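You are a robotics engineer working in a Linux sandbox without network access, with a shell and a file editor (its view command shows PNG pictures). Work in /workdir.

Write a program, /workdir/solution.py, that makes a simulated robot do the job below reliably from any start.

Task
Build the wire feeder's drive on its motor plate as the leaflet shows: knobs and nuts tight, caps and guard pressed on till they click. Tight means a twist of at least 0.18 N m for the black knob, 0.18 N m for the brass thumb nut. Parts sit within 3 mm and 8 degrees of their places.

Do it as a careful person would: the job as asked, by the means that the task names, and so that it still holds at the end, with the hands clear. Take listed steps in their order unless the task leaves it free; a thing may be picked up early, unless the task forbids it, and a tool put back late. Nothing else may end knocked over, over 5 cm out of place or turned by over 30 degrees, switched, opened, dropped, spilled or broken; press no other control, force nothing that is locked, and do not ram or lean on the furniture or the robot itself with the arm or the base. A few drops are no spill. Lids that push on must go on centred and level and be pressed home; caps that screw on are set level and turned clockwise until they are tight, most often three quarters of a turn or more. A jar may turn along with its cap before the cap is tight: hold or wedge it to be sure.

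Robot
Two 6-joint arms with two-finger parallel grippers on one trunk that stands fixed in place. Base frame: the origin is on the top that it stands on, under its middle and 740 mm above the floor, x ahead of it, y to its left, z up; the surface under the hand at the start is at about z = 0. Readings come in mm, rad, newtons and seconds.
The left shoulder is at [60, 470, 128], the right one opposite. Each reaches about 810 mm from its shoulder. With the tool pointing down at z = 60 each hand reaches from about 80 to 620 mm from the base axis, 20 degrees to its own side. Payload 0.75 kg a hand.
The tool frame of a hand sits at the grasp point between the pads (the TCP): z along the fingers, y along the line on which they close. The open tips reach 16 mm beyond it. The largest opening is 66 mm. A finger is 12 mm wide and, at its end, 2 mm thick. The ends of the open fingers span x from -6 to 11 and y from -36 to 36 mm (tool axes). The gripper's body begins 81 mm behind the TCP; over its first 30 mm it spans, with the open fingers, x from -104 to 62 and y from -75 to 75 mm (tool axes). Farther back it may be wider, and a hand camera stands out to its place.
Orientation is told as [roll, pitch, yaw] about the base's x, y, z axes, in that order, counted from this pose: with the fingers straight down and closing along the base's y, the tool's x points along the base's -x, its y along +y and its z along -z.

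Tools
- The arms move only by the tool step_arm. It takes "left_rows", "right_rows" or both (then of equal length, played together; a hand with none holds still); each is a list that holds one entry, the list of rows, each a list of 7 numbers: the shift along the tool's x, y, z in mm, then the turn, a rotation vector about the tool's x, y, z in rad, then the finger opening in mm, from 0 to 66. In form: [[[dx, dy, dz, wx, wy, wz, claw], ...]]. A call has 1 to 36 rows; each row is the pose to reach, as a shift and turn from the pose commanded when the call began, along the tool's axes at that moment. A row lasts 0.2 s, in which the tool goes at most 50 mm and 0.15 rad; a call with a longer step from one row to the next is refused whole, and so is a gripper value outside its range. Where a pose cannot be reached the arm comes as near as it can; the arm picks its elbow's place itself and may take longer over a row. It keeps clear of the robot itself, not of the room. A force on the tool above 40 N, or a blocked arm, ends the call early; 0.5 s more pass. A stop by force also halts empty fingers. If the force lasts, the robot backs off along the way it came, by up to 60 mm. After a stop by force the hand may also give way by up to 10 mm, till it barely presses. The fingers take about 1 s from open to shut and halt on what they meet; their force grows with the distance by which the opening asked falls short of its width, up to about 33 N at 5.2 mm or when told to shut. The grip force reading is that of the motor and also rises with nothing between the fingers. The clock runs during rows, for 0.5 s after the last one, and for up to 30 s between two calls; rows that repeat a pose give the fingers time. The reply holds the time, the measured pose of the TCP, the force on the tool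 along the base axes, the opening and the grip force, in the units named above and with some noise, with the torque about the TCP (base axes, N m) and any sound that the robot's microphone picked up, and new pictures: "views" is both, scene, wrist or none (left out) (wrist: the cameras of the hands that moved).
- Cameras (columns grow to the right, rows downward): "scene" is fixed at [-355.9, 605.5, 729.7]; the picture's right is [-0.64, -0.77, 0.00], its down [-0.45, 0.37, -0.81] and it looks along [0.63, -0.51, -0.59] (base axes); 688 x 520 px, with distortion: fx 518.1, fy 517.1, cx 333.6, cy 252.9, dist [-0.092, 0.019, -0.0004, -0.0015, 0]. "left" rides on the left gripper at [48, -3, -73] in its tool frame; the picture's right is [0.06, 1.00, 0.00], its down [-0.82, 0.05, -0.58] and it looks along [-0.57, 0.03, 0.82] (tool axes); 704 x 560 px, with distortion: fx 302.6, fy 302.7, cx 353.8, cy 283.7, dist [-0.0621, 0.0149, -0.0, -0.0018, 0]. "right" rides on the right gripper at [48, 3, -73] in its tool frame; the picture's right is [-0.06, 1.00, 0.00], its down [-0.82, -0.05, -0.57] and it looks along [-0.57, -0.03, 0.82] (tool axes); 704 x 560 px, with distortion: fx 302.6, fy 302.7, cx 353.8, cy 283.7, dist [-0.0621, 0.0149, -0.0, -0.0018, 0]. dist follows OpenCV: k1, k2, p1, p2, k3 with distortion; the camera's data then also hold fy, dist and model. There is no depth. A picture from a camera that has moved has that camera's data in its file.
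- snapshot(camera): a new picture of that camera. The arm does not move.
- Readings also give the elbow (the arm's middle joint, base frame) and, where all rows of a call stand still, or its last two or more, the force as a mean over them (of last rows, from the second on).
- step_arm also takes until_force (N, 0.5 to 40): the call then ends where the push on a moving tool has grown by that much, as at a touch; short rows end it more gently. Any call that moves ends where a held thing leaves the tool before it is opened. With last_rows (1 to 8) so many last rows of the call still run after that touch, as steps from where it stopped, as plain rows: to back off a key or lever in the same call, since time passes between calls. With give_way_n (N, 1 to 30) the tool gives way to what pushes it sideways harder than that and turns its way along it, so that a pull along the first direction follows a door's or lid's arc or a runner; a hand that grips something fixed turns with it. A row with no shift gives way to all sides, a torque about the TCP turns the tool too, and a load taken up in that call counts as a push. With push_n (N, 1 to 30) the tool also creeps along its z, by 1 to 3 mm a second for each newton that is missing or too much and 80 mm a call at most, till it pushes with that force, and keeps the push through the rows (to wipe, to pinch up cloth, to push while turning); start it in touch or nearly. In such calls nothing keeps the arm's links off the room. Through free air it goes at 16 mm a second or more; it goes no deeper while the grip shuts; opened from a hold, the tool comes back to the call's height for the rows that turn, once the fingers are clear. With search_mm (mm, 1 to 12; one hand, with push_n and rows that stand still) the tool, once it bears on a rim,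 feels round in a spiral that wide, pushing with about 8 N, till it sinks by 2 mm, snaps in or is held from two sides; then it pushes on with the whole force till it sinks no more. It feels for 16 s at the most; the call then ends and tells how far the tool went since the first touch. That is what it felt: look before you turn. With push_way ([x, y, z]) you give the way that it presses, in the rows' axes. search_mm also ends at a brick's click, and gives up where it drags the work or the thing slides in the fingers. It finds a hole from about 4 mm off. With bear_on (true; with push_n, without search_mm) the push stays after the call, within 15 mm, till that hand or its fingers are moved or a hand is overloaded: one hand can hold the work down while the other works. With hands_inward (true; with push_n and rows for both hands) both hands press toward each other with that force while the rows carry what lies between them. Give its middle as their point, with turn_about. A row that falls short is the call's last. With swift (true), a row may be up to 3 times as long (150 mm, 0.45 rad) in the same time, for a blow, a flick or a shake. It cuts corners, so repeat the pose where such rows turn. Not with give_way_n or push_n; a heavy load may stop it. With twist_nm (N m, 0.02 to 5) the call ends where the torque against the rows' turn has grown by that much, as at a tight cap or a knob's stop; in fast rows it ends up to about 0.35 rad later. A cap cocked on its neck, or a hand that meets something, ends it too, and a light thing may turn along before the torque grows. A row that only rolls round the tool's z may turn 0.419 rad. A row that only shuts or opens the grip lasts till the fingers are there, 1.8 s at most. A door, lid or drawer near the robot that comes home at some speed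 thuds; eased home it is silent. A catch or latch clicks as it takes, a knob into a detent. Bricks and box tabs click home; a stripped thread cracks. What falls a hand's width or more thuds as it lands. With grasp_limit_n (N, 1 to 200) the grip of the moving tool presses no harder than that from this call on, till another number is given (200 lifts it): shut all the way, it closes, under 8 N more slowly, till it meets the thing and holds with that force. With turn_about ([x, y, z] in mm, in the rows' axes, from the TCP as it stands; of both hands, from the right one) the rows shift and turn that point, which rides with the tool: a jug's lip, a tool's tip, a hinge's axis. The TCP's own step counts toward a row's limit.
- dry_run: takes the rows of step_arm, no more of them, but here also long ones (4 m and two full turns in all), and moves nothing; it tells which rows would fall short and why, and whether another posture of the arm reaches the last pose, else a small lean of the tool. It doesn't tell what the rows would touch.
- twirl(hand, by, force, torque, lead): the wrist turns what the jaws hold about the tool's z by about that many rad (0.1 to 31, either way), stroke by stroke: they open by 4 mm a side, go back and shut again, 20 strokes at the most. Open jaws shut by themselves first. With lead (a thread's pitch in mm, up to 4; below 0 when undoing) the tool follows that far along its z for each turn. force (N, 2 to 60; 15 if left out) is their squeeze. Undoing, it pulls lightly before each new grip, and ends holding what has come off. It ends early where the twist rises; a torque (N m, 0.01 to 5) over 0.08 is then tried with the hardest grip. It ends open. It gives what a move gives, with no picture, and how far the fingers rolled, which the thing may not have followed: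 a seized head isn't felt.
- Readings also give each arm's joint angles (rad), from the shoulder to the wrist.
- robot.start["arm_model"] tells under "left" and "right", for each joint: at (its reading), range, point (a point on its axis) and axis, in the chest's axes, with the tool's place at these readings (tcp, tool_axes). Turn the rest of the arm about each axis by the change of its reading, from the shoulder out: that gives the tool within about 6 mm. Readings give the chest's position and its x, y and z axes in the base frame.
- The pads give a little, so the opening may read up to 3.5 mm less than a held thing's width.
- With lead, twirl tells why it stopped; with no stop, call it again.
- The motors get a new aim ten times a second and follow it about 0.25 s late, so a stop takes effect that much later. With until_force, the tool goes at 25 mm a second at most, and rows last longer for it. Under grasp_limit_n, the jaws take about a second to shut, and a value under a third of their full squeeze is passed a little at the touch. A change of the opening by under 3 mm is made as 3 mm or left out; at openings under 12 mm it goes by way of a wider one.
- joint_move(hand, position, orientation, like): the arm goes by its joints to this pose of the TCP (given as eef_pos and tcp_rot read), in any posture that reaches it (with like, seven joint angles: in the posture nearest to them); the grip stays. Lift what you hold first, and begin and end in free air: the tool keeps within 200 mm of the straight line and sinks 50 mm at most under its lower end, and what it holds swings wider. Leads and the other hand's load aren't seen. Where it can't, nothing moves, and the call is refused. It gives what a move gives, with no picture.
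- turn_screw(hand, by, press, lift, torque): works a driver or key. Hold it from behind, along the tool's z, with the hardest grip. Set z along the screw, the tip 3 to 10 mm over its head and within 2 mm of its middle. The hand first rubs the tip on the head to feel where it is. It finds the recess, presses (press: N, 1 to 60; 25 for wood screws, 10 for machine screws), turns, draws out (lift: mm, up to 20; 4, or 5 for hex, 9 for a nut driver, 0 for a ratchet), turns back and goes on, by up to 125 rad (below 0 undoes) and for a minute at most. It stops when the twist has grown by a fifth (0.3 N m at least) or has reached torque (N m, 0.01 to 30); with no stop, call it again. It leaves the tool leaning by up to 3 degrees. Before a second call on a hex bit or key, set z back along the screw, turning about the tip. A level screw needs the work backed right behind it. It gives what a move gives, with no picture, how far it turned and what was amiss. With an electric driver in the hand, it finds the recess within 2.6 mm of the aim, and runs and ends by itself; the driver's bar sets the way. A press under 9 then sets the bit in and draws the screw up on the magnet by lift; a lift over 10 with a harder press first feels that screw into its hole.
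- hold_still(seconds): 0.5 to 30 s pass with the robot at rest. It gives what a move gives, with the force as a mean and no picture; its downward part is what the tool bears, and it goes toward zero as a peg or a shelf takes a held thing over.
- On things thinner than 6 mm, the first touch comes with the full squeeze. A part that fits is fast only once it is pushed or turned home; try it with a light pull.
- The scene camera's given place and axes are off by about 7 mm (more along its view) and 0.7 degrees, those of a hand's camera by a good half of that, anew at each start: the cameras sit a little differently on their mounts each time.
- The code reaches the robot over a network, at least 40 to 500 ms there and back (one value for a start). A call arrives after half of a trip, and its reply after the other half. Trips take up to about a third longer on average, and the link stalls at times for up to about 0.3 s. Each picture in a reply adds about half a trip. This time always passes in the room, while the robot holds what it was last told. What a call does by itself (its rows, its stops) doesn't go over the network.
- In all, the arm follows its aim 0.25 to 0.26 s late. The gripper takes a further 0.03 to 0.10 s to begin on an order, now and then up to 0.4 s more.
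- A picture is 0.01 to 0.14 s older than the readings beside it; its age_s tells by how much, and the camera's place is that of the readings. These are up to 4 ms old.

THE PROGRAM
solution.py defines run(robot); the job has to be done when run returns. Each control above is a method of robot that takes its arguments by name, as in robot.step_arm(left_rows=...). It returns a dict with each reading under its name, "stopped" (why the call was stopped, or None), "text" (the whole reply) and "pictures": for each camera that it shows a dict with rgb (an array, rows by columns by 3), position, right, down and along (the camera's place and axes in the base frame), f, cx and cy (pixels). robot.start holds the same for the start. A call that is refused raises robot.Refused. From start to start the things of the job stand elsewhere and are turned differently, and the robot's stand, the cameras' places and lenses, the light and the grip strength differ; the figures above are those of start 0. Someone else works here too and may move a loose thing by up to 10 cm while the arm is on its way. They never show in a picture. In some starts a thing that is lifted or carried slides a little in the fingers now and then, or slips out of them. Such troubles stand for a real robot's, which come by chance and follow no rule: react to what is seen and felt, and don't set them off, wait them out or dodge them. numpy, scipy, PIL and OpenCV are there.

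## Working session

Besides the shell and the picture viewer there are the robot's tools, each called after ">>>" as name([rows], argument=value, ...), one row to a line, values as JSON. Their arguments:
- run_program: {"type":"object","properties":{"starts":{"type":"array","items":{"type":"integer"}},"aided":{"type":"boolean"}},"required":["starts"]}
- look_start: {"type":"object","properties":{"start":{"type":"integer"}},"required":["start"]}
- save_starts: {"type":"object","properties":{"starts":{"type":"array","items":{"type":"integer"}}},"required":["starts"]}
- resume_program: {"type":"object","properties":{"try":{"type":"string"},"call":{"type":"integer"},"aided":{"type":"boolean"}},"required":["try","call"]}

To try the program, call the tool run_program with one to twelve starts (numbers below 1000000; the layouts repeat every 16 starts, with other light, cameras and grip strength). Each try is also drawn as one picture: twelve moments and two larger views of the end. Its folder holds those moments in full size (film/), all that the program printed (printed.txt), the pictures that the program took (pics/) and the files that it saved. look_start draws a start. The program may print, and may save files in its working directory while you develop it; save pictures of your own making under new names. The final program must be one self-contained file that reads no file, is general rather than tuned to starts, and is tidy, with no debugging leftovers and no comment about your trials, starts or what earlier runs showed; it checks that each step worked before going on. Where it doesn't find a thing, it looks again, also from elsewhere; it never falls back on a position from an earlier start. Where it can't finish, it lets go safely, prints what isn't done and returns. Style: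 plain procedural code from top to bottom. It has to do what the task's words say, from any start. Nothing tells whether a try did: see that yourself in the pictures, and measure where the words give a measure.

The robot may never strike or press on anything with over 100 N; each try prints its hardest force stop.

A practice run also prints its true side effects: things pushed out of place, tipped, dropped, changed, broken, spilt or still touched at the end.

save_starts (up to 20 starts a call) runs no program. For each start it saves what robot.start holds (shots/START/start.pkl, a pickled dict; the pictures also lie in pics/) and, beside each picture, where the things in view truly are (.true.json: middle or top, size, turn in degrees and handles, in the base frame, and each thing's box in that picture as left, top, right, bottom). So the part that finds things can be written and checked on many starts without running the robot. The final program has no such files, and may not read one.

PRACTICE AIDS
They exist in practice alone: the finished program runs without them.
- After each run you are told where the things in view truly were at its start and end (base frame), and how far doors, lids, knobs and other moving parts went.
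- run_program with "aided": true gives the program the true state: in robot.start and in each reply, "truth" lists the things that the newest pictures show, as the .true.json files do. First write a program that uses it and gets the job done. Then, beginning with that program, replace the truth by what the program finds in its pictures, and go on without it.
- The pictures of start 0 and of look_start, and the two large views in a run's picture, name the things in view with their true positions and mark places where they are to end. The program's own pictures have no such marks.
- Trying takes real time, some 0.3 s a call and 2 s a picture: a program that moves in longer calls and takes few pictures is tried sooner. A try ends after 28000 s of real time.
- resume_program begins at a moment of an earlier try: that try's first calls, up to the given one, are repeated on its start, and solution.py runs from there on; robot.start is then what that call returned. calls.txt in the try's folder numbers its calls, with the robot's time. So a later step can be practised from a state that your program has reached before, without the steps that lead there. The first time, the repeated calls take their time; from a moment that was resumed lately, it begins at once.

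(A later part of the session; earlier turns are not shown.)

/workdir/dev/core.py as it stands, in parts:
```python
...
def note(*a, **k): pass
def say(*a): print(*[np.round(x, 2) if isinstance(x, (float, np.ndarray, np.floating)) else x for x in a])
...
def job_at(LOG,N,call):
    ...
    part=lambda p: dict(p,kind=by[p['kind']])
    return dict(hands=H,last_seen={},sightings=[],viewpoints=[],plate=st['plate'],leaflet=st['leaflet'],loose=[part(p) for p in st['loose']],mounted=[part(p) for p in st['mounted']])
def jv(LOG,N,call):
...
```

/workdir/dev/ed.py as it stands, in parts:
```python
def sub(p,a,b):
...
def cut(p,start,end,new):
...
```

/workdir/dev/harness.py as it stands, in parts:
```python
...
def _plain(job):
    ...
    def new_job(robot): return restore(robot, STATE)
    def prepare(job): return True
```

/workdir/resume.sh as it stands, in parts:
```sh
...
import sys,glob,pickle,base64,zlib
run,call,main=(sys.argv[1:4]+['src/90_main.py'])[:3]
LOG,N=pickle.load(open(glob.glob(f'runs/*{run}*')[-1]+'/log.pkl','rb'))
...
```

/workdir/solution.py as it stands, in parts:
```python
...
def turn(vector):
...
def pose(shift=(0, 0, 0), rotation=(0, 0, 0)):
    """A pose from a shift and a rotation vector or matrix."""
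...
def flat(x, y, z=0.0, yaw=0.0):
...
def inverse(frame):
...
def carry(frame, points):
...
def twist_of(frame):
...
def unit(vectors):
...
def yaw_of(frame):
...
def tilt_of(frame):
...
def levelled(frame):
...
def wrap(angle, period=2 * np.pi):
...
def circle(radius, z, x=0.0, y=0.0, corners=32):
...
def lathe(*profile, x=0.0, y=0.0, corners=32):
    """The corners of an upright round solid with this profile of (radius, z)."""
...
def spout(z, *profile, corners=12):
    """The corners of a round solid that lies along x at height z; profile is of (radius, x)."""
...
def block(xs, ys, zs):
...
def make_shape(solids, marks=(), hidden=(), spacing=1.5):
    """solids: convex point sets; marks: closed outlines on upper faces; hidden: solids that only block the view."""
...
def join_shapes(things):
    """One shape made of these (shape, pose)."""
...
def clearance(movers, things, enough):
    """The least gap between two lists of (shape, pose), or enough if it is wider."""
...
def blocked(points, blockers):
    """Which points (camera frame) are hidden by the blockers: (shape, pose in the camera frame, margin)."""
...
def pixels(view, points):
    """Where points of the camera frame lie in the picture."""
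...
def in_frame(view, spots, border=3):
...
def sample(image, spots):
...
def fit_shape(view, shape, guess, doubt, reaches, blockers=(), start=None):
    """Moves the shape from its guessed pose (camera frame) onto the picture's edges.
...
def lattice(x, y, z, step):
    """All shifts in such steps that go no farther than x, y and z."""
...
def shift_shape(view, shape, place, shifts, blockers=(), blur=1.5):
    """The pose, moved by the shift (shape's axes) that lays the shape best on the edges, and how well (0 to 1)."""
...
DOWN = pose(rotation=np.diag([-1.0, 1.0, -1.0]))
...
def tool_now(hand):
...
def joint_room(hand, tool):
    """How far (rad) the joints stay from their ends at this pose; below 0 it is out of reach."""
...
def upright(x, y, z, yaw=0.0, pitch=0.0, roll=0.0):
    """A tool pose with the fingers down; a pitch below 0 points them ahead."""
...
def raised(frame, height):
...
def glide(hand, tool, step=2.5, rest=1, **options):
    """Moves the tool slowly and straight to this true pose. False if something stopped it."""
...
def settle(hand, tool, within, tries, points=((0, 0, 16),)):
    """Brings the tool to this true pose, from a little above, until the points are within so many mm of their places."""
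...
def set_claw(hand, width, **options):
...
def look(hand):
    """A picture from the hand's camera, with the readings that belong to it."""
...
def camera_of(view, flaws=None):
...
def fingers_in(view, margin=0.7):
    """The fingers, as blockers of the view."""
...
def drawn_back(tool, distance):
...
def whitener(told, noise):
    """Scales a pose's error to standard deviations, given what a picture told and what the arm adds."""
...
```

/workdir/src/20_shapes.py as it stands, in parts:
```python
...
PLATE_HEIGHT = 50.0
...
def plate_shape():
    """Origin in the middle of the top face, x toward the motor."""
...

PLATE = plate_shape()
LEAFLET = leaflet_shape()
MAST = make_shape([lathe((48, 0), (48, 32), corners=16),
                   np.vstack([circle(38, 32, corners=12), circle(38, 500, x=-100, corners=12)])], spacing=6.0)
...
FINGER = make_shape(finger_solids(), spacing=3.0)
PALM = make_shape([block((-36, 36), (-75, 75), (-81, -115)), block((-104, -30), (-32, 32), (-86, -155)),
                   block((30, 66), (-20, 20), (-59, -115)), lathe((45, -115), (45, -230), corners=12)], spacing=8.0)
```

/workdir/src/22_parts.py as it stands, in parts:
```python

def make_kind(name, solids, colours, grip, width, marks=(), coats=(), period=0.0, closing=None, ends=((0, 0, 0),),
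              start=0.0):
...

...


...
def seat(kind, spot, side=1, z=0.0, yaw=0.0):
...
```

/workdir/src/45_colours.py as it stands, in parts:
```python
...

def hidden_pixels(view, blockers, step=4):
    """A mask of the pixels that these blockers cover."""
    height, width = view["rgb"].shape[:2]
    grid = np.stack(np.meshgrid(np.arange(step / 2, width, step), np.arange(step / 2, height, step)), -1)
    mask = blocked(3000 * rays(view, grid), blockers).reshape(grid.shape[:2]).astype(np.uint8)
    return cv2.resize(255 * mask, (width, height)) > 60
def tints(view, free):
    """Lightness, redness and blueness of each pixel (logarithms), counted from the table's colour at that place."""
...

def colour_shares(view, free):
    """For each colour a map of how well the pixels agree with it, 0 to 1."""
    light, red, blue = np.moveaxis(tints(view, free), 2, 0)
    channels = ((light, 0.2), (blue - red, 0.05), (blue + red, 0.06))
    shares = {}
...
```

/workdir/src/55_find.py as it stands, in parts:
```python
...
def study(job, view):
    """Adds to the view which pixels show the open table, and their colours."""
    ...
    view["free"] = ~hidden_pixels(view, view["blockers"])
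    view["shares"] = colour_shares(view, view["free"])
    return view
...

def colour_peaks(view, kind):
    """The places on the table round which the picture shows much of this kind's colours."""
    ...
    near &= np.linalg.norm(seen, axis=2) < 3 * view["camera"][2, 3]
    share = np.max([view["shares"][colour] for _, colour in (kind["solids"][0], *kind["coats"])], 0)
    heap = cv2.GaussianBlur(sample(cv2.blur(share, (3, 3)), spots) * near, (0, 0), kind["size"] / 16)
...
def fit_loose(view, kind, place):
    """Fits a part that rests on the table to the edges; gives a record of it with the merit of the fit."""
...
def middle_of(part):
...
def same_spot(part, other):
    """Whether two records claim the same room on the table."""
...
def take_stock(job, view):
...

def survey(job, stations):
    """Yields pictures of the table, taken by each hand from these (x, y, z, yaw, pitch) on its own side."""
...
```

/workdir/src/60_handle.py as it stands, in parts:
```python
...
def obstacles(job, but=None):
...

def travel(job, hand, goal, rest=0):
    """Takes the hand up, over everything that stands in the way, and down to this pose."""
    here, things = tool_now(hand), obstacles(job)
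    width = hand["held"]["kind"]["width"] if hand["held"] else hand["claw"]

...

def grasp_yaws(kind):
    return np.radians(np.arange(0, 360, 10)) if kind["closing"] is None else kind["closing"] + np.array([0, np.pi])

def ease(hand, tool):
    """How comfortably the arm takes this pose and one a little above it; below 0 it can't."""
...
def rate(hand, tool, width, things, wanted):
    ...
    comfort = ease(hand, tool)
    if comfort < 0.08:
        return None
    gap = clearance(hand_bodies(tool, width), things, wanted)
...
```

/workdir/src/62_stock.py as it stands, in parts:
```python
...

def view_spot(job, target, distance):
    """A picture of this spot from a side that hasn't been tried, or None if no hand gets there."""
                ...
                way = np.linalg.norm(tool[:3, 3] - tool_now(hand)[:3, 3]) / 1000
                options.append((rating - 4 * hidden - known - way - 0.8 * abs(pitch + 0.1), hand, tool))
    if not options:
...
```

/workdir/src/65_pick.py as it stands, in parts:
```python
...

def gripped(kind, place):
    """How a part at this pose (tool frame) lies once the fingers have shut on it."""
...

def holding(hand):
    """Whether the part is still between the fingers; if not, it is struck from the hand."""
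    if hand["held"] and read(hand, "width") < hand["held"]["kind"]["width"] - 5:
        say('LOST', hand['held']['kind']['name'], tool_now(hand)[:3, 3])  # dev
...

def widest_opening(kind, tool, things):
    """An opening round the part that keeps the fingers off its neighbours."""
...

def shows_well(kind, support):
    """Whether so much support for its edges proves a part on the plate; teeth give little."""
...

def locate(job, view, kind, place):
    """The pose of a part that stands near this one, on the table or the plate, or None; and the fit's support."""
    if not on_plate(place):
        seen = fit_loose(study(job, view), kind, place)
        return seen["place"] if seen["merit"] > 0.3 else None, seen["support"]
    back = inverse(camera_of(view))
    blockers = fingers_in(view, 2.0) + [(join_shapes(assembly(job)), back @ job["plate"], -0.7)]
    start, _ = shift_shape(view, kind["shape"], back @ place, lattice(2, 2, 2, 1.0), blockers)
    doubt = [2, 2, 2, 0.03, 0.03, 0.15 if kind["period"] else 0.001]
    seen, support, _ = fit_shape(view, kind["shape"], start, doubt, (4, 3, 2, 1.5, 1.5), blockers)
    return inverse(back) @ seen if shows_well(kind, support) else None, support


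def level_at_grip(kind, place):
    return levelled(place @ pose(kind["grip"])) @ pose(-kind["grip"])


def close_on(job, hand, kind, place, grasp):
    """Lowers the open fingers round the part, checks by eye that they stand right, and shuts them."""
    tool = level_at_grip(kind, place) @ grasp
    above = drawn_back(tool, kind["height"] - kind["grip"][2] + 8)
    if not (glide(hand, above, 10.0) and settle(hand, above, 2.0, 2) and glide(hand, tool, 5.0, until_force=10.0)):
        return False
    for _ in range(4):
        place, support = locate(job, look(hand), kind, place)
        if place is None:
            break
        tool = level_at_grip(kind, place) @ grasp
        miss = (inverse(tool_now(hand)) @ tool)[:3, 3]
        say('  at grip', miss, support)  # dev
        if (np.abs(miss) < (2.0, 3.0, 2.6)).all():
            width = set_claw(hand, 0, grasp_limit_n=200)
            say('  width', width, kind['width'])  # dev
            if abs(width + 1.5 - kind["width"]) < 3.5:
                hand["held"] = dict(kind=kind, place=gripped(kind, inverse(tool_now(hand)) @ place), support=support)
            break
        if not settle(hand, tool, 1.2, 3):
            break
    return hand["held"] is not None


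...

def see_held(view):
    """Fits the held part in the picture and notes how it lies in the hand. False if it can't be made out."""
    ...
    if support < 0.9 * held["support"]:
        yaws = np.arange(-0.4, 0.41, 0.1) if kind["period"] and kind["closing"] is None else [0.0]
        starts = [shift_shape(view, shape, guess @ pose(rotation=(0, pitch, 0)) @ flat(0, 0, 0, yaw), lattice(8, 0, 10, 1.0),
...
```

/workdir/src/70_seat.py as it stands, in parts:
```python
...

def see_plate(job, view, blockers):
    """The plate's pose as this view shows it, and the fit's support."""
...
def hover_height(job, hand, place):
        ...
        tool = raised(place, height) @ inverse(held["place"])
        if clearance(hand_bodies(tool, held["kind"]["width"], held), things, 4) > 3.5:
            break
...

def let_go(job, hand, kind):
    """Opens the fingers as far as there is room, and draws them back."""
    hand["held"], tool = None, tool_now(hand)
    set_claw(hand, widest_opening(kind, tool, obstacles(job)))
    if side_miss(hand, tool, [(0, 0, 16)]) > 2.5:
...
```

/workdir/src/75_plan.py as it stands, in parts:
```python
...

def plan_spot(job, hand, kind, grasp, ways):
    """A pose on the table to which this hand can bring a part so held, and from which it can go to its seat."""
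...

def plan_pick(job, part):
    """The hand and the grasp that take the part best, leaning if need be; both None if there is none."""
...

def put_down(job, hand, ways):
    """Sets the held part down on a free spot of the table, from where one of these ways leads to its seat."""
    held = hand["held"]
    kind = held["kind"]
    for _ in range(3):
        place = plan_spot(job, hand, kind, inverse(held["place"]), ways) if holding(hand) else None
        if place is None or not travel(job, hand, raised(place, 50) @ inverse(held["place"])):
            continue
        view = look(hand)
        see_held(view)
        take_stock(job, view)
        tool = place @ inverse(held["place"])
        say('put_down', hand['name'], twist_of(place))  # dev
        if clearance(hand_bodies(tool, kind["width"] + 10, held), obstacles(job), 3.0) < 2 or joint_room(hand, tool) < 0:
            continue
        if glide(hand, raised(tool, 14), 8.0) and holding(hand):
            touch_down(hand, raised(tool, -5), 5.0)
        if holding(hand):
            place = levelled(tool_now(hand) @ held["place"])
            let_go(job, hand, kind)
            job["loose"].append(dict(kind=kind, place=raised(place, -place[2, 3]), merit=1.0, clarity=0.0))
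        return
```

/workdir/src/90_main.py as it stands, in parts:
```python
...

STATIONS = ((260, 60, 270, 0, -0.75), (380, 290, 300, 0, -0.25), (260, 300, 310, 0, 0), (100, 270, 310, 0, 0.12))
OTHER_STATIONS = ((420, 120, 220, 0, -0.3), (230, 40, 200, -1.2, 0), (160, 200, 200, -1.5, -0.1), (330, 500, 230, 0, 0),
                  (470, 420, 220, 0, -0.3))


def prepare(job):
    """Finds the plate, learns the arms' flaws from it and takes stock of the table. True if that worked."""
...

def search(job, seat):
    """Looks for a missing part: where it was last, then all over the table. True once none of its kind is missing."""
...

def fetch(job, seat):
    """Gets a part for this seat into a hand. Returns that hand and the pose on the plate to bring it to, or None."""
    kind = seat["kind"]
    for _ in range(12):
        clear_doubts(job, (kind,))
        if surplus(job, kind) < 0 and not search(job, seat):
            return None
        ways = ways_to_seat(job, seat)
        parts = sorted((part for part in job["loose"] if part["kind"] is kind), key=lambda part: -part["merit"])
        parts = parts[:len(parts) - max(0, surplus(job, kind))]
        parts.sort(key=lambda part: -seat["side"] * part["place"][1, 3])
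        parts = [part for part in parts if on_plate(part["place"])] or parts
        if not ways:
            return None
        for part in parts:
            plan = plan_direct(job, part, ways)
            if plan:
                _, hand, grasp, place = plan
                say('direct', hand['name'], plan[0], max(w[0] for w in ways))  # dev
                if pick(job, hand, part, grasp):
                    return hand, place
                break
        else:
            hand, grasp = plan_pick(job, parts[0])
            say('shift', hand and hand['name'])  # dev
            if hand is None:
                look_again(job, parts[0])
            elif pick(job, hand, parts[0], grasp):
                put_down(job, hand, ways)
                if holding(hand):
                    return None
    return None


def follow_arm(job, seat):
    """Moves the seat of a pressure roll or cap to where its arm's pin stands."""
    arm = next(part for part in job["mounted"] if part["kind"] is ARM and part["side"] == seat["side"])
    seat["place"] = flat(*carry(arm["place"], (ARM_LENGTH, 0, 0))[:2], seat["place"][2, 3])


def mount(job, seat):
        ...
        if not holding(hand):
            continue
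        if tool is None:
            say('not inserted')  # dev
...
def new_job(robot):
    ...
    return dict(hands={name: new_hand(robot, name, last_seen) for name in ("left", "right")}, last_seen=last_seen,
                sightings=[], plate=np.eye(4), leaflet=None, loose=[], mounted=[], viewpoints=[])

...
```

View /workdir/pics/t.png

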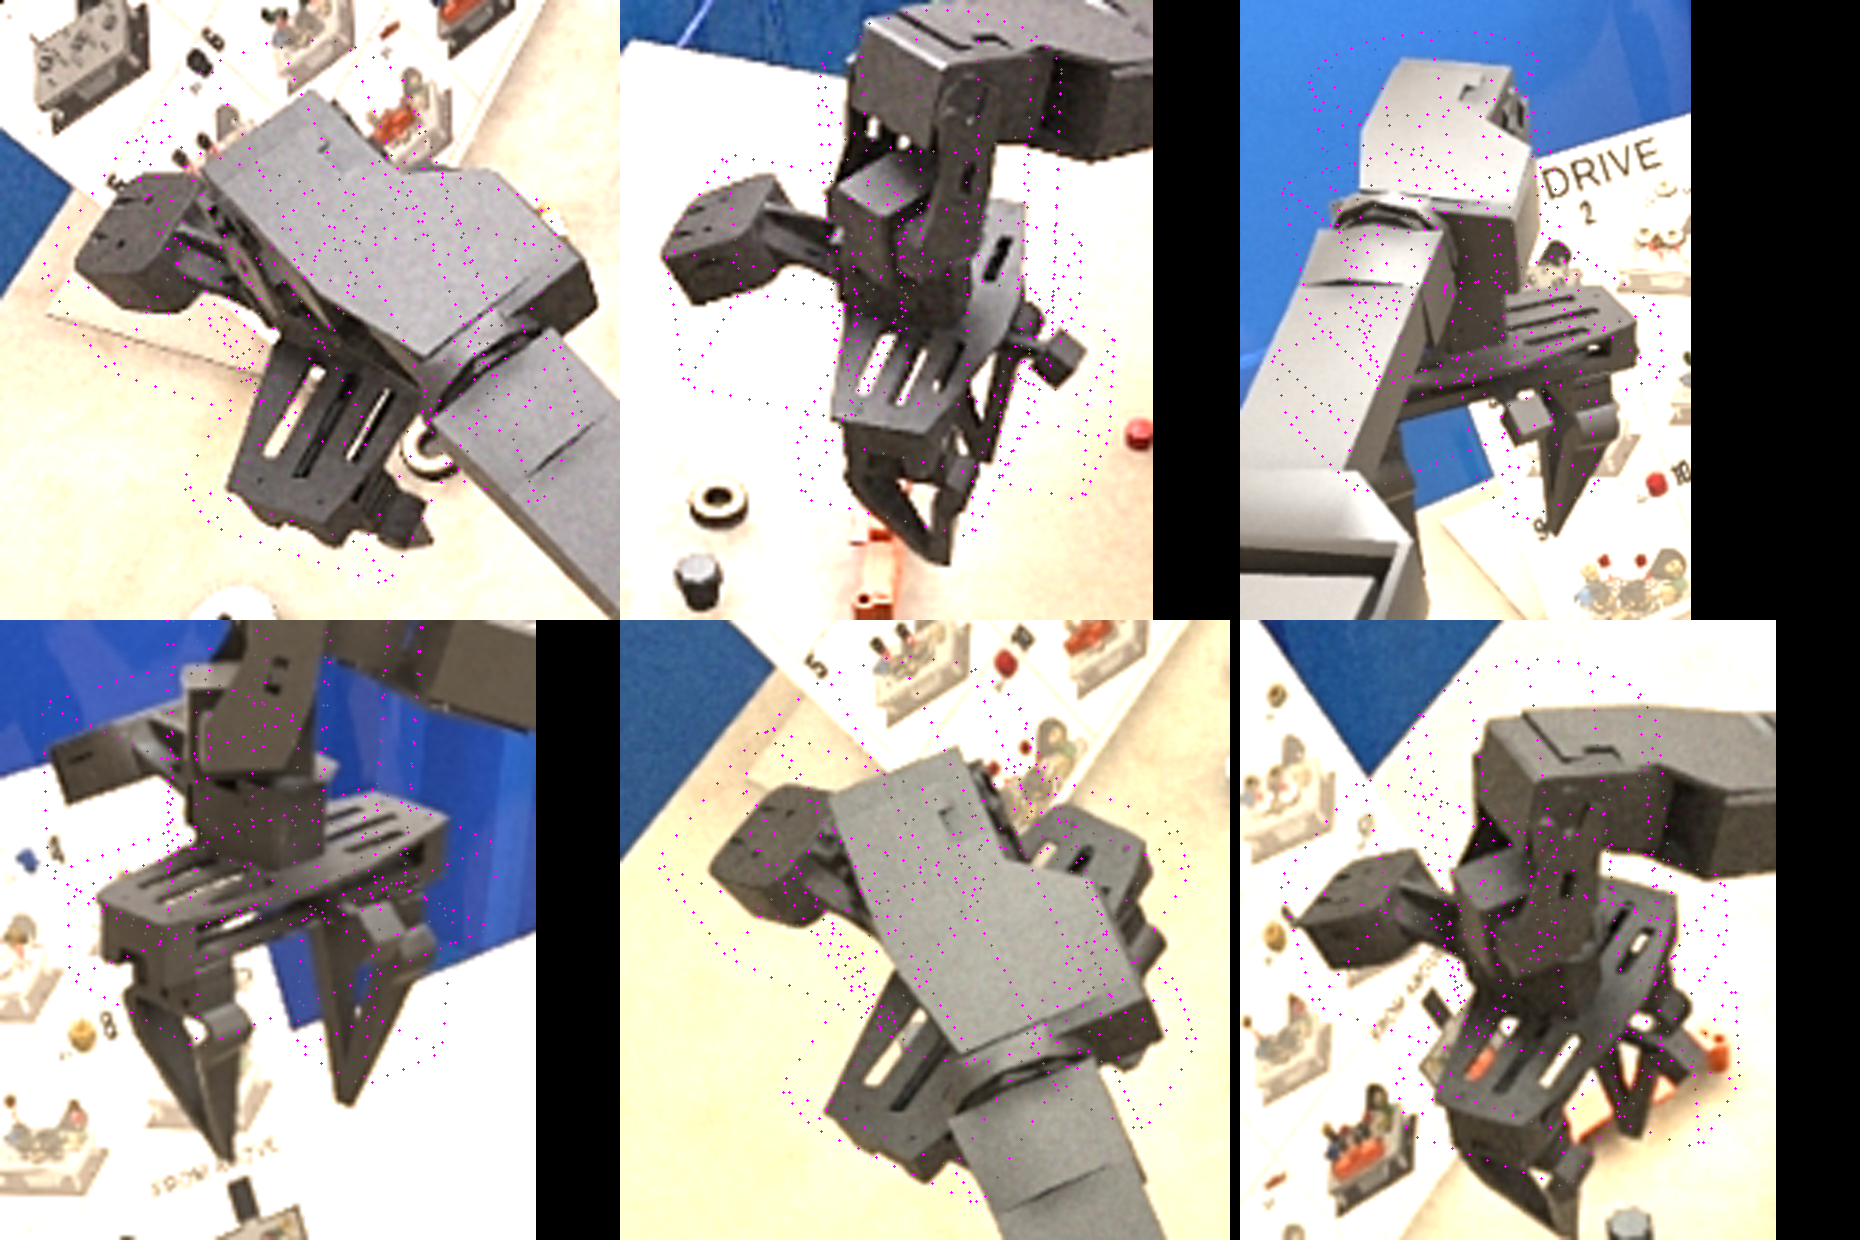

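```bash
cd /workdir && cp -r src /tmp/src_before_rescue && cd dev && cat > e1.py <<'EOF'
from ed import *
sub('20_shapes.py','(-32, 32), (-86, -155))','(-32, 32), (-92, -155))')
# ---- kinds with pinches
cut('22_parts.py','def make_kind','KINDS =','''# The axes of a part along which the fingers may close on it.
ROUND, ACROSS_X, ACROSS_Y, ACROSS_Z = (1, 1, 0), (1, 0, 0), (0, 1, 0), (0, 0, 1)


def make_pinch(grip, axes, width):
    return dict(grip=np.array(grip, float), axes=np.array(axes, float), width=width)


def make_kind(name, solids, colours, pinches, marks=(), coats=(), period=0.0, ends=((0, 0, 0),), start=0.0):
    """A kind of part, with its origin under its axis.

    colours: one for each solid; marks: outlines and coats: coloured areas on top;
    pinches: (point, axes, width); the first is the fingertips' place when it is mounted, the others are for a fallen part;
    period: the turn after which it looks the same (0 for round parts); ends: the points that have to meet the seat;
    start: how far over its seat it rests till it is turned or pressed.
    """
    shape = make_shape(solids, marks, spacing=1.2)
    low, high = shape["corners"].min(0), shape["corners"].max(0)
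    return dict(name=name, shape=shape, solids=list(zip(solids, colours)), coats=coats, **make_pinch(*pinches[0]),
                pinches=[make_pinch(*pinch) for pinch in pinches[1:]], bite=0.5 if pinches[0][1] == ROUND else 2.0,
                period=period, keyed=len(ends) > 1, ends=np.array(ends, float), start=start,
                height=high[2], middle=(low + high) / 2, half=(high - low) / 2, size=(high - low).max())


def round_pinches(*places):
    """Pinches across the axis, at these (z, width)."""
    return [((0, 0, z), ROUND, width) for z, width in places]


def wheel_kind(name, colour, radius, thickness, hub, height):
    pinches = round_pinches((thickness + 3.5, 2 * hub), (thickness / 2, 2 * radius - 3), (height - 4.5, 2 * hub))
    return make_kind(name, [lathe((radius, 0), (radius, thickness)), lathe((hub, thickness), (hub, height))],
                     [colour] * 2, pinches, [circle(4.1, height)])


def roll_kind(name, colour, ring_colour, radius, bevel, outer, inner, bore):
    rings = [circle(size, 12) for size in (outer, inner, bore)]
    return make_kind(name, [lathe((radius - bevel, 0), (radius, bevel), (radius, 12 - bevel), (radius - bevel, 12))], [colour],
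                     round_pinches((4.5, 2 * radius), (6, 2 * radius)), rings, [(rings[0], ring_colour), (rings[1], colour)])


def guide_kind(name, colour, spouts, period):
    back, front = np.vstack(spouts)[:, 0].min(), np.vstack(spouts)[:, 0].max()
    pinches = [*(((0, 0, z), ACROSS_Y, 13.6) for z in (15, 19, 8)), (((back + front) / 2, 0, 15.5), ACROSS_X, front - back),
               ((0, 0, 13.5), ACROSS_Z, 26.9)]
    return make_kind(name, [block((-8.8, 8.8), (-6.75, 6.75), (0, 26.9)), *spouts], [colour] * (1 + len(spouts)), pinches,
                     period=period, ends=((9, 0, 0), (-9, 0, 0)))


def end_guide_kind(name, colour, nozzle):
    return guide_kind(name, colour, [spout(15.7, (nozzle, 8.9), (1.6, 24.2)), spout(15.7, (4.2, -8.9), (4.2, -15.6)),
                                     spout(15.7, (6, -15.6), (6, -21.7))], 2 * np.pi)


ARM_LENGTH, ARM_SWING = 45.0, np.radians(19.6)
GEAR = wheel_kind("white gear", "white", 24.4, 9.7, 7.6, 22)
PINION = wheel_kind("brass pinion", "brass", 15.0, 9.0, 7.1, 20)
INLET = end_guide_kind("blue inlet guide", "blue", 3.4)
MIDDLE = guide_kind("black middle guide", "dark", [spout(15.3, (3.6, 8.9 * end), (1.5, 18 * end)) for end in (1, -1)], np.pi)
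OUTLET = end_guide_kind("brass outlet guide", "brass", 2.6)
DRIVE_ROLL = roll_kind("yellow drive roll", "dark", "brass", 18.7, 1.9, 15.5, 11.6, 9.3)
PRESSURE_ROLL = roll_kind("silver pressure roll", "silver", "dark", 18.3, 1.5, 15.0, 11.6, 6.3)
KNOB = make_kind("black knob", [lathe((10.2, 0), (10.2, 14.7)), lathe((14.1, 14.7), (14.1, 26.2), (12.4, 28), corners=8)],
                 ["dark"] * 2, round_pinches((18, 25.4), (20.5, 26), (6, 20.4)), period=np.pi / 4, start=8.0)
NUT = make_kind("brass thumb nut", [lathe((8.1, 0), (8.1, 7.3)), lathe((12.7, 7.3), (12.7, 17.4), (10.4, 18))],
                ["brass"] * 2, round_pinches((10, 25.4), (12.5, 25.4)), [circle(4.3, 18)], start=8.6)
CAP = make_kind("red cap", [lathe((9, 0), (9, 12.3), (5.2, 13.5), (1, 14))], ["red"], round_pinches((4.5, 18), (6.5, 18)),
                start=0.8)
ARM = make_kind("green pressure arm",
                [lathe((11, 0), (11, 22.8)), block((0, ARM_LENGTH), (-7.4, 7.4), (0, 8.7)),
                 lathe((12.3, 0), (12.3, 9.1), x=ARM_LENGTH), lathe((5, 9.1), (5, 22.8), x=ARM_LENGTH, corners=16),
                 lathe((2.8, 22.8), (2.8, 31), x=ARM_LENGTH, corners=12)], ["green"] * 3 + ["silver"] * 2,
                [*round_pinches((12.5, 22), (17, 22), (6, 22)), ((22, 0, 4.4), ACROSS_Y, 14.8),
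                 ((ARM_LENGTH, 0, 4.5), ROUND, 24.6), ((22, 0, 4.4), ACROSS_Z, 8.7)],
                [circle(4.3, 22.8)], period=2 * np.pi, ends=((0, 0, 0), (ARM_LENGTH / 2, 0, 0)))
GUARD = make_kind("orange gear guard",
                  [block((-17.4, 2.4), (-61.8, 61.8), (0, 23.3)), block((2.4, 12.9), (-13.8, 13.8), (20.5, 23.3)),
                   *(lathe((6.1, 0), (6.1, 23.9), y=y, corners=24) for y in (60, -60)),
                   block((-13, 0.9), (-13.4, 13.4), (23.3, 35))], ["orange"] * 5,
                  [((-6.05, 0, 26.5), ACROSS_X, 13.9), ((-6.05, 0, 31), ACROSS_X, 13.9), ((-6.05, 0, 31), ACROSS_Y, 26.8),
                   *(((-7.5, y, 12), axes, width) for y in (25, -25) for axes, width in ((ACROSS_X, 19.8), (ACROSS_Z, 23.3)))],
                  [circle(4.1, 23.95, y=y, corners=16) for y in (60, -60)],
                  period=2 * np.pi, ends=((0, 60, 0), (0, -60, 0)), start=1.5)
''')
# ---- colours
sub('45_colours.py','''def hidden_pixels(view, blockers, step=4):
    """A mask of the pixels that these blockers cover."""''','''def hidden_pixels(view, blockers, depth=3000.0, step=4):
    """A mask of the pixels that these blockers cover, as far as they are nearer than that depth."""''')
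sub('45_colours.py','blocked(3000 * rays','blocked(depth * rays')
sub('45_colours.py','''def colour_shares(view, free):''','''def colour_shares(tint, free):''')
sub('45_colours.py','np.moveaxis(tints(view, free), 2, 0)\n    channels','np.moveaxis(tint, 2, 0)\n    channels')
sub('55_find.py','''    view["shares"] = colour_shares(view, view["free"])''','''    view["tints"] = tints(view, view["free"])
    view["shares"] = colour_shares(view["tints"], view["free"])''')
sub('55_find.py','''def colour_peaks(view, kind):''','''def main_colours(kind):
    return {colour for _, colour in (kind["solids"][0], *kind["coats"])}


def colour_peaks(view, kind):''')
sub('55_find.py','for _, colour in (kind["solids"][0], *kind["coats"])], 0)','for colour in main_colours(kind)], 0)')
# ---- handling
sub('60_handle.py','''def travel(job''','''def lowest(bodies):
    return min(carry(place, shape["corners"])[:, 2].min() for shape, place in bodies)


def travel(job''')
sub('60_handle.py','hand["held"]["kind"]["width"] if','hand["held"]["width"] if')
cut('60_handle.py','def grasp_yaws','def ease','''def skew(pinch, place, yaw):
    """By what angle the fingers of a hand at this yaw miss the sides that the pinch takes on a part at this pose."""
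    return np.arccos(min(np.linalg.norm(flat(0, 0, 0, yaw)[:3, 1] @ place[:3, :3] * pinch["axes"]), 1))


def grasp_yaws(kind):
    return [yaw for yaw in np.radians(np.arange(0, 360, 10)) if skew(kind, np.eye(4), yaw) < 0.01]


''')
sub('60_handle.py','''    if comfort < 0.08:
        return None''','''    if comfort < 0.08 or lowest([(PALM, tool)]) < 4:
        return None''')
cut('65_pick.py','def gripped','def holding','''def gripped(pinch, place):
    """How a part at this pose (tool frame) lies once the fingers have shut on it."""
    rotation = place[:3, :3] @ turn(np.cross(unit(place[1, :3] * pinch["axes"]), place[1, :3]))
    return pose(carry(place, pinch["grip"]) * (1, 0, 1), rotation) @ pose(-pinch["grip"])


''')
sub('65_pick.py','< hand["held"]["kind"]["width"] - 5','< hand["held"]["width"] - 5')
cut('65_pick.py','def widest_opening','def shows_well','''def widest_opening(width, tool, things):
    """An opening round a part of that width that keeps the fingers off its neighbours."""
    return next((width + spare for spare in (18, 14, 10) if clearance(hand_bodies(tool, width + spare), things, 5) > 4),
                width + 7)


def on_plate(place):
    return place[2, 3] > 30


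def on_table(place):
    """Whether a part at this pose stands upright on the table."""
    return place[2, 3] < 7 and tilt_of(place) < 0.14


''')
cut('65_pick.py','def locate','def see_held','''def locate(job, view, kind, place):
    """The pose of a part that is near this one, or None; and the fit's support."""
    if on_table(place):
        seen = fit_loose(study(job, view), kind, place)
        return seen["place"] if seen["merit"] > 0.3 else None, seen["support"]
    back, span = inverse(camera_of(view)), 2 if tilt_of(place) < 0.3 else 4
    blockers = fingers_in(view, 2.0) + [(join_shapes(assembly(job)), back @ job["plate"], -0.7)]
    start, _ = shift_shape(view, kind["shape"], back @ place, lattice(span, span, span, 1.0), blockers)
    doubt = [2, 2, 2, 0.03, 0.03, 0.001 if not kind["period"] else 0.15 if tilt_of(place) < 0.3 else 0.03]
    seen, support, _ = fit_shape(view, kind["shape"], start, doubt, (4, 3, 2, 1.5, 1.5), blockers)
    return inverse(back) @ seen if shows_well(kind, support) else None, support


def clear_of(kind, place, tool, gap):
    """The tool's pose, drawn back till the fingertips are that far from a part at this pose."""
    return drawn_back(tool, gap + 16 - carry(inverse(tool) @ place, kind["shape"]["corners"])[:, 2].min())


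def close_on(job, hand, kind, pinch, place, tool):
    """Brings the open fingers round the part, checks by eye that they stand right, and shuts them."""
    first, stance = place, pose(-carry(place, pinch["grip"])) @ tool
    above = clear_of(kind, place, tool, 8)
    if not (glide(hand, above, 10.0) and settle(hand, above, 2.0, 2)):
        return False
    if not glide(hand, tool, 5.0, until_force=10.0) and np.linalg.norm((tool_now(hand) - tool)[:3, 3]) > 6:
        return False
    for leeway in (1.0, 1.0, 1.3, 1.8):
        seen, support = locate(job, look(hand), kind, place)
        if seen is None and pinch is kind:
            break
        place = place if seen is None else seen
        tool = flat(*carry(place, pinch["grip"]), yaw_of(place @ inverse(first))) @ stance
        miss = (inverse(tool_now(hand)) @ tool)[:3, 3]
        say('  at grip', miss, support)  # dev
        if (np.abs(miss) < leeway * np.array([2.0, 3.0, 2.6])).all():
            width = set_claw(hand, 0, grasp_limit_n=200) + 1.5
            say('  width', width, pinch['width'])  # dev
            if width > 6 and abs(width - pinch["width"]) < (3.5 if pinch is kind else 5 if on_plate(place) else 20):
                hand["held"] = dict(kind=kind, width=kind["width"] if pinch is kind else width, support=support,
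                                    place=gripped(pinch, inverse(tool_now(hand)) @ place))
            break
        if not settle(hand, tool, 1.2, 3):
            break
    return hand["held"] is not None


def pick(job, hand, part, grasp):
    """Looks at an upright part from near by and takes it. False if it wasn't as expected or the fingers missed it."""
    kind = part["kind"]
    place = levelled(part["place"] @ pose(kind["grip"])) @ pose(-kind["grip"])
    clear_way(job, hand)
    job["last_seen"][kind["name"]] = middle_of(part) * (1, 1, 0)
    hand["claw"] = opening = widest_opening(kind["width"], place @ grasp, obstacles(job, but=part))
    if not travel(job, hand, clear_of(kind, place, place @ grasp, 45), rest=1):
        return False
    if not on_plate(place):
        part["clarity"] = 0.0
        again = [other for other in take_stock(job, look(hand)) if other["kind"] is kind and same_spot(part, other)]
        say('pick', kind['name'], hand['name'], middle_of(part), [(middle_of(p), round(p['merit'], 2)) for p in again])  # dev
        strike(job, part)
        if not again:
            return False
        part, before, place = again[0], place, levelled(nearest_twin(again[0]["place"], kind, place))
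        if kind["keyed"] and abs(yaw_of(inverse(before) @ place)) > 0.3:
            return False
        if clearance(hand_bodies(place @ grasp, opening), obstacles(job, but=part), 1) < -2:
            return False
    close_on(job, hand, kind, kind, place, place @ grasp)
    strike(job, part)
    if not hand["held"]:
        set_claw(hand, opening)
        back_off(hand, 40)
    return hand["held"] is not None


''')
sub('65_pick.py','if kind["period"] and kind["closing"] is None else','if kind["period"] and kind["axes"].sum() > 1 else')
sub('70_seat.py','hand_bodies(tool, held["kind"]["width"], held)','hand_bodies(tool, held["width"], held)')
sub('70_seat.py','def let_go(job, hand, kind):','def let_go(job, hand, width):')
sub('70_seat.py','widest_opening(kind, tool','widest_opening(width, tool')
sub('72_fasten.py','let_go(job, hand, kind)','let_go(job, hand, kind["width"])')
cut('75_plan.py','def plan_spot','def plan_pick','''def plan_spot(job, hand, ways):
    """A pose on the table, as upright as can be, to which the hand can bring its part and from which it can go on."""
    held, things = hand["held"], obstacles(job)
    kind, grasp, width = held["kind"], inverse(held["place"]), held["width"] + 10
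    spots = free_spots(job, kind, [hand, *(way[1] for way in sorted(ways, key=lambda way: -way[0])[:1])])
    for tip in (0, 0.1, 0.2, 0.3, 0.45, 0.6, 0.9, 1.2, 1.57, 1.9, 2.3, np.pi):
        lie = pose(rotation=tip * unit(np.cross(grasp[:3, 2], (0, 0, -1)))) @ pose(-kind["middle"])
        lie = raised(lie, -lowest([(kind["shape"], lie)]))
        if lowest(hand_bodies(lie @ grasp, width)) < -1 or lowest([(PALM, lie @ grasp)]) < 6:
            continue
        plans = []
        for spot in spots[:200:2]:
            for yaw in np.radians(np.arange(0, 360, 30)):
                place = flat(*spot, yaw) @ lie
                rating = rate(hand, place @ grasp, width, things, 12.0)
                if rating is not None:
                    facing = place[:2, 2] @ unit((hand["shoulder"] - spot)[:2]) * (tip > 0.3)
                    plans.append((rating + clearance([(kind["shape"], place)], things, 15.0) - 15 + facing, place))
            if sum(rating > 0 for rating, _ in plans) > 10:
                break
        places = [place for rating, place in sorted(plans, key=lambda plan: -plan[0])[:25] if rating > -12]
        if places:
            return next((place for place in places if tip or plan_direct(job, dict(kind=kind, place=place), ways)), places[0])
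    return None


''')
cut('75_plan.py','def put_down',None,'''def put_down(job, hand, ways):
    """Sets the held part down on a free spot, from where one of these ways leads to its seat. Returns its pose or None."""
    held = hand["held"]
    kind = held["kind"]
    for _ in range(4):
        place = plan_spot(job, hand, ways) if holding(hand) else None
        if place is None or not travel(job, hand, raised(place, 50) @ inverse(held["place"])):
            continue
        view = look(hand)
        if not holding(hand):
            break
        see_held(view)
        take_stock(job, view)
        tool = place @ inverse(held["place"])
        say('put_down', hand['name'], twist_of(place), tilt_of(place), tilt_of(tool @ DOWN))  # dev
        if (clearance(hand_bodies(tool, held["width"] + 10, held), obstacles(job), 3.0) < 2 or joint_room(hand, tool) < 0
                or lowest([(PALM, tool)]) < 3):
            continue
        if glide(hand, raised(tool, 14), 8.0) and holding(hand):
            touch_down(hand, raised(tool, -5), 5.0)
        if not holding(hand):
            break
        place = tool_now(hand) @ held["place"]
        job["last_seen"][kind["name"]] = carry(place, kind["middle"]) * (1, 1, 0)
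        let_go(job, hand, held["width"])
        return place
    return None
''')
EOF
python3 e1.py
cat > ../src/78_stray.py <<'EOF'


# ---------------------------------------------------------------- parts that have fallen or been moved

def add_clues(job, view, kind):
    """Adds a map to the view: up to 1 where it shows this kind's colours and nothing known has them, -1 at other colours."""
    back, colours = inverse(study(job, view)["camera"]), main_colours(kind)
    parts = [(part["kind"], back @ part["place"]) for part in job["loose"] if surplus(job, part["kind"]) <= 0]
    parts += [(seat["kind"], back @ job["plate"] @ seat["place"]) for seat in job["mounted"]]
    view["blockers"] += [(other["shape"], place, 0.0) for other, place in parts]
    shares = colour_shares(view["tints"], 1.0)
    share = np.max([shares[colour] for colour in colours], 0)
    deck = hidden_pixels(view, [(DECK, back @ job["plate"], -1.0)])
    pale = bool(colours & {"white", "silver"})
    alike = [(other["shape"], place, 3.5) for other, place in parts if pale or colours & main_colours(other)]
    bare = deck & ~hidden_pixels(view, [(other["shape"], place, 3.0) for other, place in parts] + fingers_in(view, 3.0))
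    if bare.sum() > 200:
        unlike = np.abs(view["tints"] - np.median(view["tints"][bare], 0)) / (0.45, 0.05, 0.07)
        share = np.where(deck, share * np.clip(2 * unlike.max(2) - 1, 0, 1), share)
    if pale or "dark" in colours:
        alike.append((POSTS, back @ job["plate"], 1.5))
    known = hidden_pixels(view, alike) | ~(view["free"] | deck) | hidden_pixels(view, fingers_in(view, 2.0))
    view["clues"] = np.where(known, np.minimum(2 * share - 1, 0), 2 * share - 1).astype(np.float32)
    return view


def clue_peaks(job, views, kind, middle=None):
    """The places on the table and over the plate where these views show the most clues, the best first."""
    peaks = []
    for height in (10.0, PLATE_HEIGHT + 10, PLATE_HEIGHT + 22, PLATE_HEIGHT + 34):
        grid = np.stack(np.meshgrid(np.arange(-120, 700, 4.0), np.arange(-660, 660, 4.0), height), -1)[:, :, 0]
        over_plate = (np.abs(carry(inverse(job["plate"]), grid)[..., :2]) < (66, 104)).all(2)
        maps, weights = [], []
        for view in views:
            seen = carry(inverse(view["camera"]), grid)
            spots, distance = pixels(view, seen), np.linalg.norm(seen, axis=2)
            weights.append(in_frame(view, spots) & (seen[..., 2] > 0.45 * distance) & (distance < 480))
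            clues = sample(cv2.blur(np.maximum(view["clues"], 0), (3, 3)), spots) * weights[-1]
            maps.append(np.sqrt(cv2.GaussianBlur(clues, (0, 0), 1.5) + 0.003))
        heap = np.sum(np.multiply(maps, weights), 0) / (np.sum(weights, 0) + 0.5)
        heap = cv2.GaussianBlur(heap ** 2, (0, 0), kind["size"] / 24) * (over_plate == (height > PLATE_HEIGHT))
        if middle is not None:
            heap *= np.exp(-((grid - middle)[..., :2] ** 2).sum(2) / 110.0 ** 2)
        top = (heap == cv2.dilate(heap, np.ones((7, 7)))) & (heap > 0.05)
        peaks += zip(heap[top], grid[top])
    places = []
    for strength, place in sorted(peaks, key=lambda peak: -peak[0]):
        if all(np.linalg.norm(place - other) > 35 for other in places):
            say('  peak', place, strength) if len(places) < 4 else None  # dev
            places.append(place)
    return places


def ways_to_lie(kind):
    """Rotations spread over all the ways in which such a part may lie."""
    count = 90 if kind["keyed"] else 200
    spins = np.arange(0, kind["period"], np.pi / 9) if kind["keyed"] else [0.0]
    return [Rotation.from_euler("ZYZ", (2.4 * number, np.arccos(1 - 2 * number / (count - 1)), spin)).as_matrix()
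            for number in range(count) for spin in spins]


def cover_clues(views, kind, place, shifts):
    """After the best of these shifts: the area of the clues under the part's outline, its pose, and the outline's area."""
    covered, area, cell = 0.0, 0.0, kind["size"] ** 0.5 / 3.5
    for view in views:
        back = inverse(view["camera"])
        middle = carry(back, carry(place, kind["middle"]) + np.vstack([np.zeros(3), shifts]))
        step = cell * view["f"] / middle[0, 2]
        outlines = [pixels(view, carry(back @ place, corners)) / step for corners, colour in kind["solids"]
                    if colour == kind["solids"][0][1]]
        corner = np.vstack(outlines).min(0)
        canvas = np.zeros((np.ptp(np.vstack(outlines), axis=0)[::-1] + 2).astype(int), np.uint8)
        for outline in outlines:
            cv2.fillConvexPoly(canvas, cv2.convexHull(np.round(16 * (outline - corner)).astype(np.int32)), 1, shift=4)
        spots, moves = step * (corner + np.argwhere(canvas)[:, ::-1]), pixels(view, middle)
        spots = np.float32(spots + (moves[1:] - moves[0])[:, None])
        covered += cv2.remap(view["near clues"], spots, None, cv2.INTER_NEAREST).sum(1) * cell ** 2
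        area += spots.shape[1] * cell ** 2
    return covered.max(), pose(shifts[covered.argmax()]) @ place, area


def fit_views(views, kind, place):
    """Fits a part's pose to the edges of all these views, each of which may be a little off. Also gives the support."""
    shape, place = join_shapes([(kind["shape"], pose(-kind["middle"]))]), place @ pose(kind["middle"])
    for play_room, reaches in ((0.15, (6, 4, 3)), (0.08, (4, 3, 2)), (0.015, (3, 2, 1.5))):
        doubt = np.array([2.5, 2.5, 2.5, play_room, play_room, play_room if kind["period"] else 0.001])
        weight, pull, supports = 0.2 * np.diag(1 / doubt ** 2), 0, []
        for view in views:
            guess = inverse(view["camera"]) @ place
            start, _ = shift_shape(view, shape, guess, lattice(2, 2, 2, 1.0), view["blockers"])
            seen, support, told = fit_shape(view, shape, guess, doubt, reaches, view["blockers"], start)
            scale = whitener(told, [1.5, 1.5, 1.5, 0.02, 0.02, 0.02])
            weight, pull = weight + scale.T @ scale, pull + scale.T @ scale @ twist_of(inverse(guess) @ seen)
            supports.append(support)
        step = np.linalg.solve(weight, pull)
        place = place @ pose(step[:3], step[3:])
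    return place @ pose(-kind["middle"]), np.mean(sorted(supports)[len(views) // 3:])


def same_lie(kind, place, other):
    change = inverse(place) @ other
    return tilt_of(change) < 0.45 and (not kind["keyed"] or abs(wrap(yaw_of(change), kind["period"])) < 0.45)


def fit_stray(job, views, kind, spot, guesses):
    """A record of the part that lies in any way near this spot, or at one of the guessed poses; None if none shows."""
    for view in views:
        depth = carry(inverse(view["camera"]), spot)[2] - 12
        view["near clues"] = cv2.GaussianBlur(view["clues"] * ~hidden_pixels(view, view["blockers"], depth), (0, 0), 1.5)
    span = max(9, kind["size"] / 5)
    tries = [cover_clues(views, kind, pose(spot, lie) @ pose(-kind["middle"]), lattice(span, span, span, span / 2))
             for lie in ways_to_lie(kind)]
    starts = []
    for _, place, _ in sorted(tries, key=lambda found: -found[0]):
        if len(starts) < 14 and not any(same_lie(kind, place, other) for other in starts):
            starts.append(place)
    fits = []
    for place in starts:
        best = cover_clues(views, kind, place, lattice(6, 6, 6, 2.0))
        for step in np.vstack([size * sign * np.eye(3) for size in (0.2, 0.1, 0.05) for sign in (1, -1)]):
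            turned = best[1] @ pose(kind["middle"], step) @ pose(-kind["middle"])
            best = max(best, cover_clues(views, kind, turned, lattice(1.5, 1.5, 1.5, 1.5)), key=lambda found: found[0])
        fits.append(fit_views(views, kind, best[1]))
    fits += [fit_views(views, kind, place) for place in guesses]
    covers = [cover_clues(views, kind, place, lattice(1, 1, 1, 1.0)) for place, _ in fits]
    area, parts = np.median([cover[2] for cover in covers]), []
    for (place, support), cover in zip(fits, covers):
        body = [(kind["shape"], place)]
        sunk = -min(lowest(body) + 3, clearance(body, obstacles(job), 0.0) + 3, 0)
        parts.append(dict(kind=kind, place=place, colour=cover[0] / area, support=support, clarity=9.0, checked=True,
                          merit=cover[0] / area + support - 0.03 * sunk + 0.04 * (tilt_of(place) < 0.14)))
    parts.sort(key=lambda part: -part["merit"])
    say('  stray', kind['name'], middle_of(parts[0]), [(round(np.degrees(tilt_of(p['place']))), round(p['colour'], 2), round(p['support'], 2), round(p['merit'], 2)) for p in parts[:3]])  # dev
    note('stray', kind['name'], spot, guesses, parts[0]['place'], _plain(job))  # dev
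    return parts[0] if parts[0]["merit"] > 0.6 and shows_well(kind, parts[0]["support"] + 0.08) else None


def clue_views(job, kind, spot, distance):
    """Pictures of this spot from three sides, with their clues."""
    views = []
    for _ in range(3):
        view = view_spot(job, spot, distance, slant=-0.35)
        views += [add_clues(job, view, kind)] if view else []
    return views


def inspect(job, seat, spot):
    """Looks closely round this spot for a part for the seat. Returns its record, or None."""
    kind, home = seat["kind"], job["plate"] @ seat["place"]
    for _ in range(2):
        views = clue_views(job, kind, spot, 150.0 + kind["size"] / 4)
        peaks = clue_peaks(job, views, kind, spot) if views else []
        near_home = np.linalg.norm((spot - home[:3, 3])[:2]) < 40
        if not views or not (peaks or near_home):
            return None
        aim, spot = spot, peaks[0] if peaks else carry(home, kind["middle"])
        if np.linalg.norm(aim - spot) < 45:
            break
    return fit_stray(job, views, kind, spot, [raised(home, height) for height in (0, kind["start"] + 4) if near_home])


def search(job, seat):
    """Looks for a missing part where it was last, round there, on the plate and all over. Returns its record, or None."""
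    kind = seat["kind"]

    def spots():
        last = job["last_seen"].get(kind["name"])
        if last is not None:
            over_plate = (np.abs(carry(inverse(job["plate"]), last)[:2]) < (62, 100)).all()
            last = last + (0, 0, 10 + PLATE_HEIGHT * over_plate)
            yield last
            yield from clue_peaks(job, clue_views(job, kind, last, 270.0), kind)[:2]
        yield from clue_peaks(job, clue_views(job, kind, job["plate"][:3, 3], 230.0), kind)[:2]
        for stations in (STATIONS, OTHER_STATIONS):
            yield from clue_peaks(job, [add_clues(job, view, kind) for view in survey(job, stations)], kind)[:3]

    for spot in spots():
        say('search', kind['name'], spot)  # dev
        part = inspect(job, seat, spot)
        if part:
            job["loose"] = [other for other in job["loose"] if surplus(job, other["kind"]) <= 0 or not same_spot(part, other)]
            return part
    return None


def plan_rescue(job, part):
    """The (hand, pinch, tool pose) that takes a fallen part from as near its top as can be, or None."""
    kind, place = part["kind"], part["place"]
    body, options = (kind["shape"], place), []
    for pinch in kind["pinches"]:
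        for yaw in np.radians(np.arange(0, 360, 6)):
            askew = skew(pinch, place, yaw)
            for pitch in np.arange(-0.9, 0.91, 0.075) if askew < 0.45 else ():
                tool = upright(*carry(place, pinch["grip"]), yaw, pitch) @ pose((-2, 0, -12))
                lift = max(0, 2 - lowest(hand_bodies(tool, pinch["width"])[1:]))
                angle = np.arccos(np.clip(-tool[:3, 2] @ place[:3, 2], -1, 1))
                missed = sum(np.abs(twist_of(inverse(other) @ tool) / (15, 15, 15, .3, .3, .3)).max() < 1 for other in job["missed"])
                options.append((angle + 5 * max(angle - 0.8, 0) + 6 * askew + 0.6 * lift + 3 * missed, pinch, raised(tool, lift)))
    things, best = obstacles(job) + [body], (-np.inf, None)
    for cost, pinch, tool in sorted(options, key=lambda option: option[0]):
        if 0.5 - cost < best[0]:
            break
        for hand in job["hands"].values():
            ratings = [rate(hand, drawn_back(tool, way), pinch["width"] + 10, things, 4.5) for way in (0, 20)]
            if None not in ratings and min(ratings) - cost > best[0] and ease(hand, clear_of(kind, place, tool, 30)) > 0:
                if clearance(hand_bodies(tool, pinch["width"] + 4), [body], 0.0) > -1:
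                    best = min(ratings) - cost, (hand, pinch, tool)
    say('rescue', kind['name'], best[0], best[1] and (best[1][0]['name'], best[1][1]['grip'], best[1][1]['width'], round(tilt_of(best[1][2] @ DOWN), 2)))  # dev
    return best[1]


def rescue(job, part, ways):
    """Takes a fallen part and sets it on the table as nearly upright as the hand can."""
    kind, place, plan = part["kind"], part["place"], plan_rescue(job, part)
    job["last_seen"][kind["name"]] = middle_of(part) * (1, 1, 0)
    if plan is None:
        return
    hand, pinch, tool = plan
    job["loose"].append(part)
    clear_way(job, hand)
    hand["claw"] = opening = widest_opening(pinch["width"], tool, obstacles(job))
    there = travel(job, hand, clear_of(kind, place, tool, 30))
    strike(job, part)
    if there and close_on(job, hand, kind, pinch, place, tool):
        put_down(job, hand, ways)
    else:
        job["missed"].append(tool)
        set_claw(hand, opening)
        back_off(hand, 40)
EOF
cat > e1.py <<'EOF'
from ed import *
sub('20_shapes.py','PLATE = plate_shape()\n','PLATE = plate_shape()\nDECK, POSTS = (dict(PLATE, bodies=bodies) for bodies in (PLATE["bodies"][:1], PLATE["bodies"][1:-3]))\n')
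sub('62_stock.py','def view_spot(job, target, distance):','def view_spot(job, target, distance, slant=-0.1):')
sub('62_stock.py','abs(pitch + 0.1)','abs(pitch - slant)')
cut('90_main.py','def search(job','def follow_arm','''def fetch(job, seat):
    """Gets a part for this seat into a hand. Returns that hand and the pose on the plate to bring it to, or None."""
    kind = seat["kind"]
    for _ in range(16):
        ways = ways_to_seat(job, seat)
        if not ways or any(hand["held"] for hand in job["hands"].values()):
            return None
        clear_doubts(job, (kind,))
        if surplus(job, kind) < 0:
            part = search(job, seat)
            if part is None:
                return None
            near_seat = np.linalg.norm((part["place"] - job["plate"] @ seat["place"])[:2, 3]) < 5
            if on_table(part["place"]) or (near_seat and on_plate(part["place"]) and tilt_of(part["place"]) < 0.3):
                job["loose"].append(part)
            else:
                rescue(job, part, ways)
            continue
        parts = sorted((part for part in job["loose"] if part["kind"] is kind), key=lambda part: -part["merit"])
        parts = parts[:len(parts) - surplus(job, kind)]
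        parts.sort(key=lambda part: -seat["side"] * part["place"][1, 3])
        parts = [part for part in parts if on_plate(part["place"])] or parts
        for part in parts:
            plan = plan_direct(job, part, ways)
            if plan:
                _, hand, grasp, place = plan
                say('direct', hand['name'], plan[0], max(w[0] for w in ways))  # dev
                if pick(job, hand, part, grasp):
                    return hand, place
                break
        else:
            hand, grasp = plan_pick(job, parts[0])
            say('shift', hand and hand['name'])  # dev
            if hand is None:
                strike(job, parts[0])
                rescue(job, parts[0], ways)
            elif pick(job, hand, parts[0], grasp):
                place = put_down(job, hand, ways)
                if place is not None and tilt_of(place) < 0.14:
                    job["loose"].append(dict(kind=kind, place=flat(*place[:2, 3], 0, yaw_of(place)), merit=1.0, clarity=0.0))
    return None


''')
sub('90_main.py','''            if holding(hand):
                return False
            continue
        fast''','''            continue
        fast''')
sub('90_main.py','viewpoints=[])','viewpoints=[], missed=[])')
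cut('90_main.py','STATIONS = ((','def prepare','')
sub('55_find.py','def survey(job','''STATIONS = ((260, 60, 270, 0, -0.75), (380, 290, 300, 0, -0.25), (260, 300, 310, 0, 0), (100, 270, 310, 0, 0.12))
OTHER_STATIONS = ((420, 120, 220, 0, -0.3), (230, 40, 200, -1.2, 0), (160, 200, 200, -1.5, -0.1), (330, 500, 230, 0, 0),
                  (470, 420, 220, 0, -0.3))


def survey(job''')
EOF
python3 e1.py; sed -i 's/sightings=\[\], *viewpoints=\[\]/sightings=[], viewpoints=[], missed=[]/' harness.py core.py; grep -c missed harness.py core.py; cd ..; ./build.sh && python3 -m pyflakes solution.py 2>&1 | head; grep -n "closing\|level_at_grip" solution.py
```

```text
harness.py:1
core.py:1
python3.13: No module named pyflakes
```

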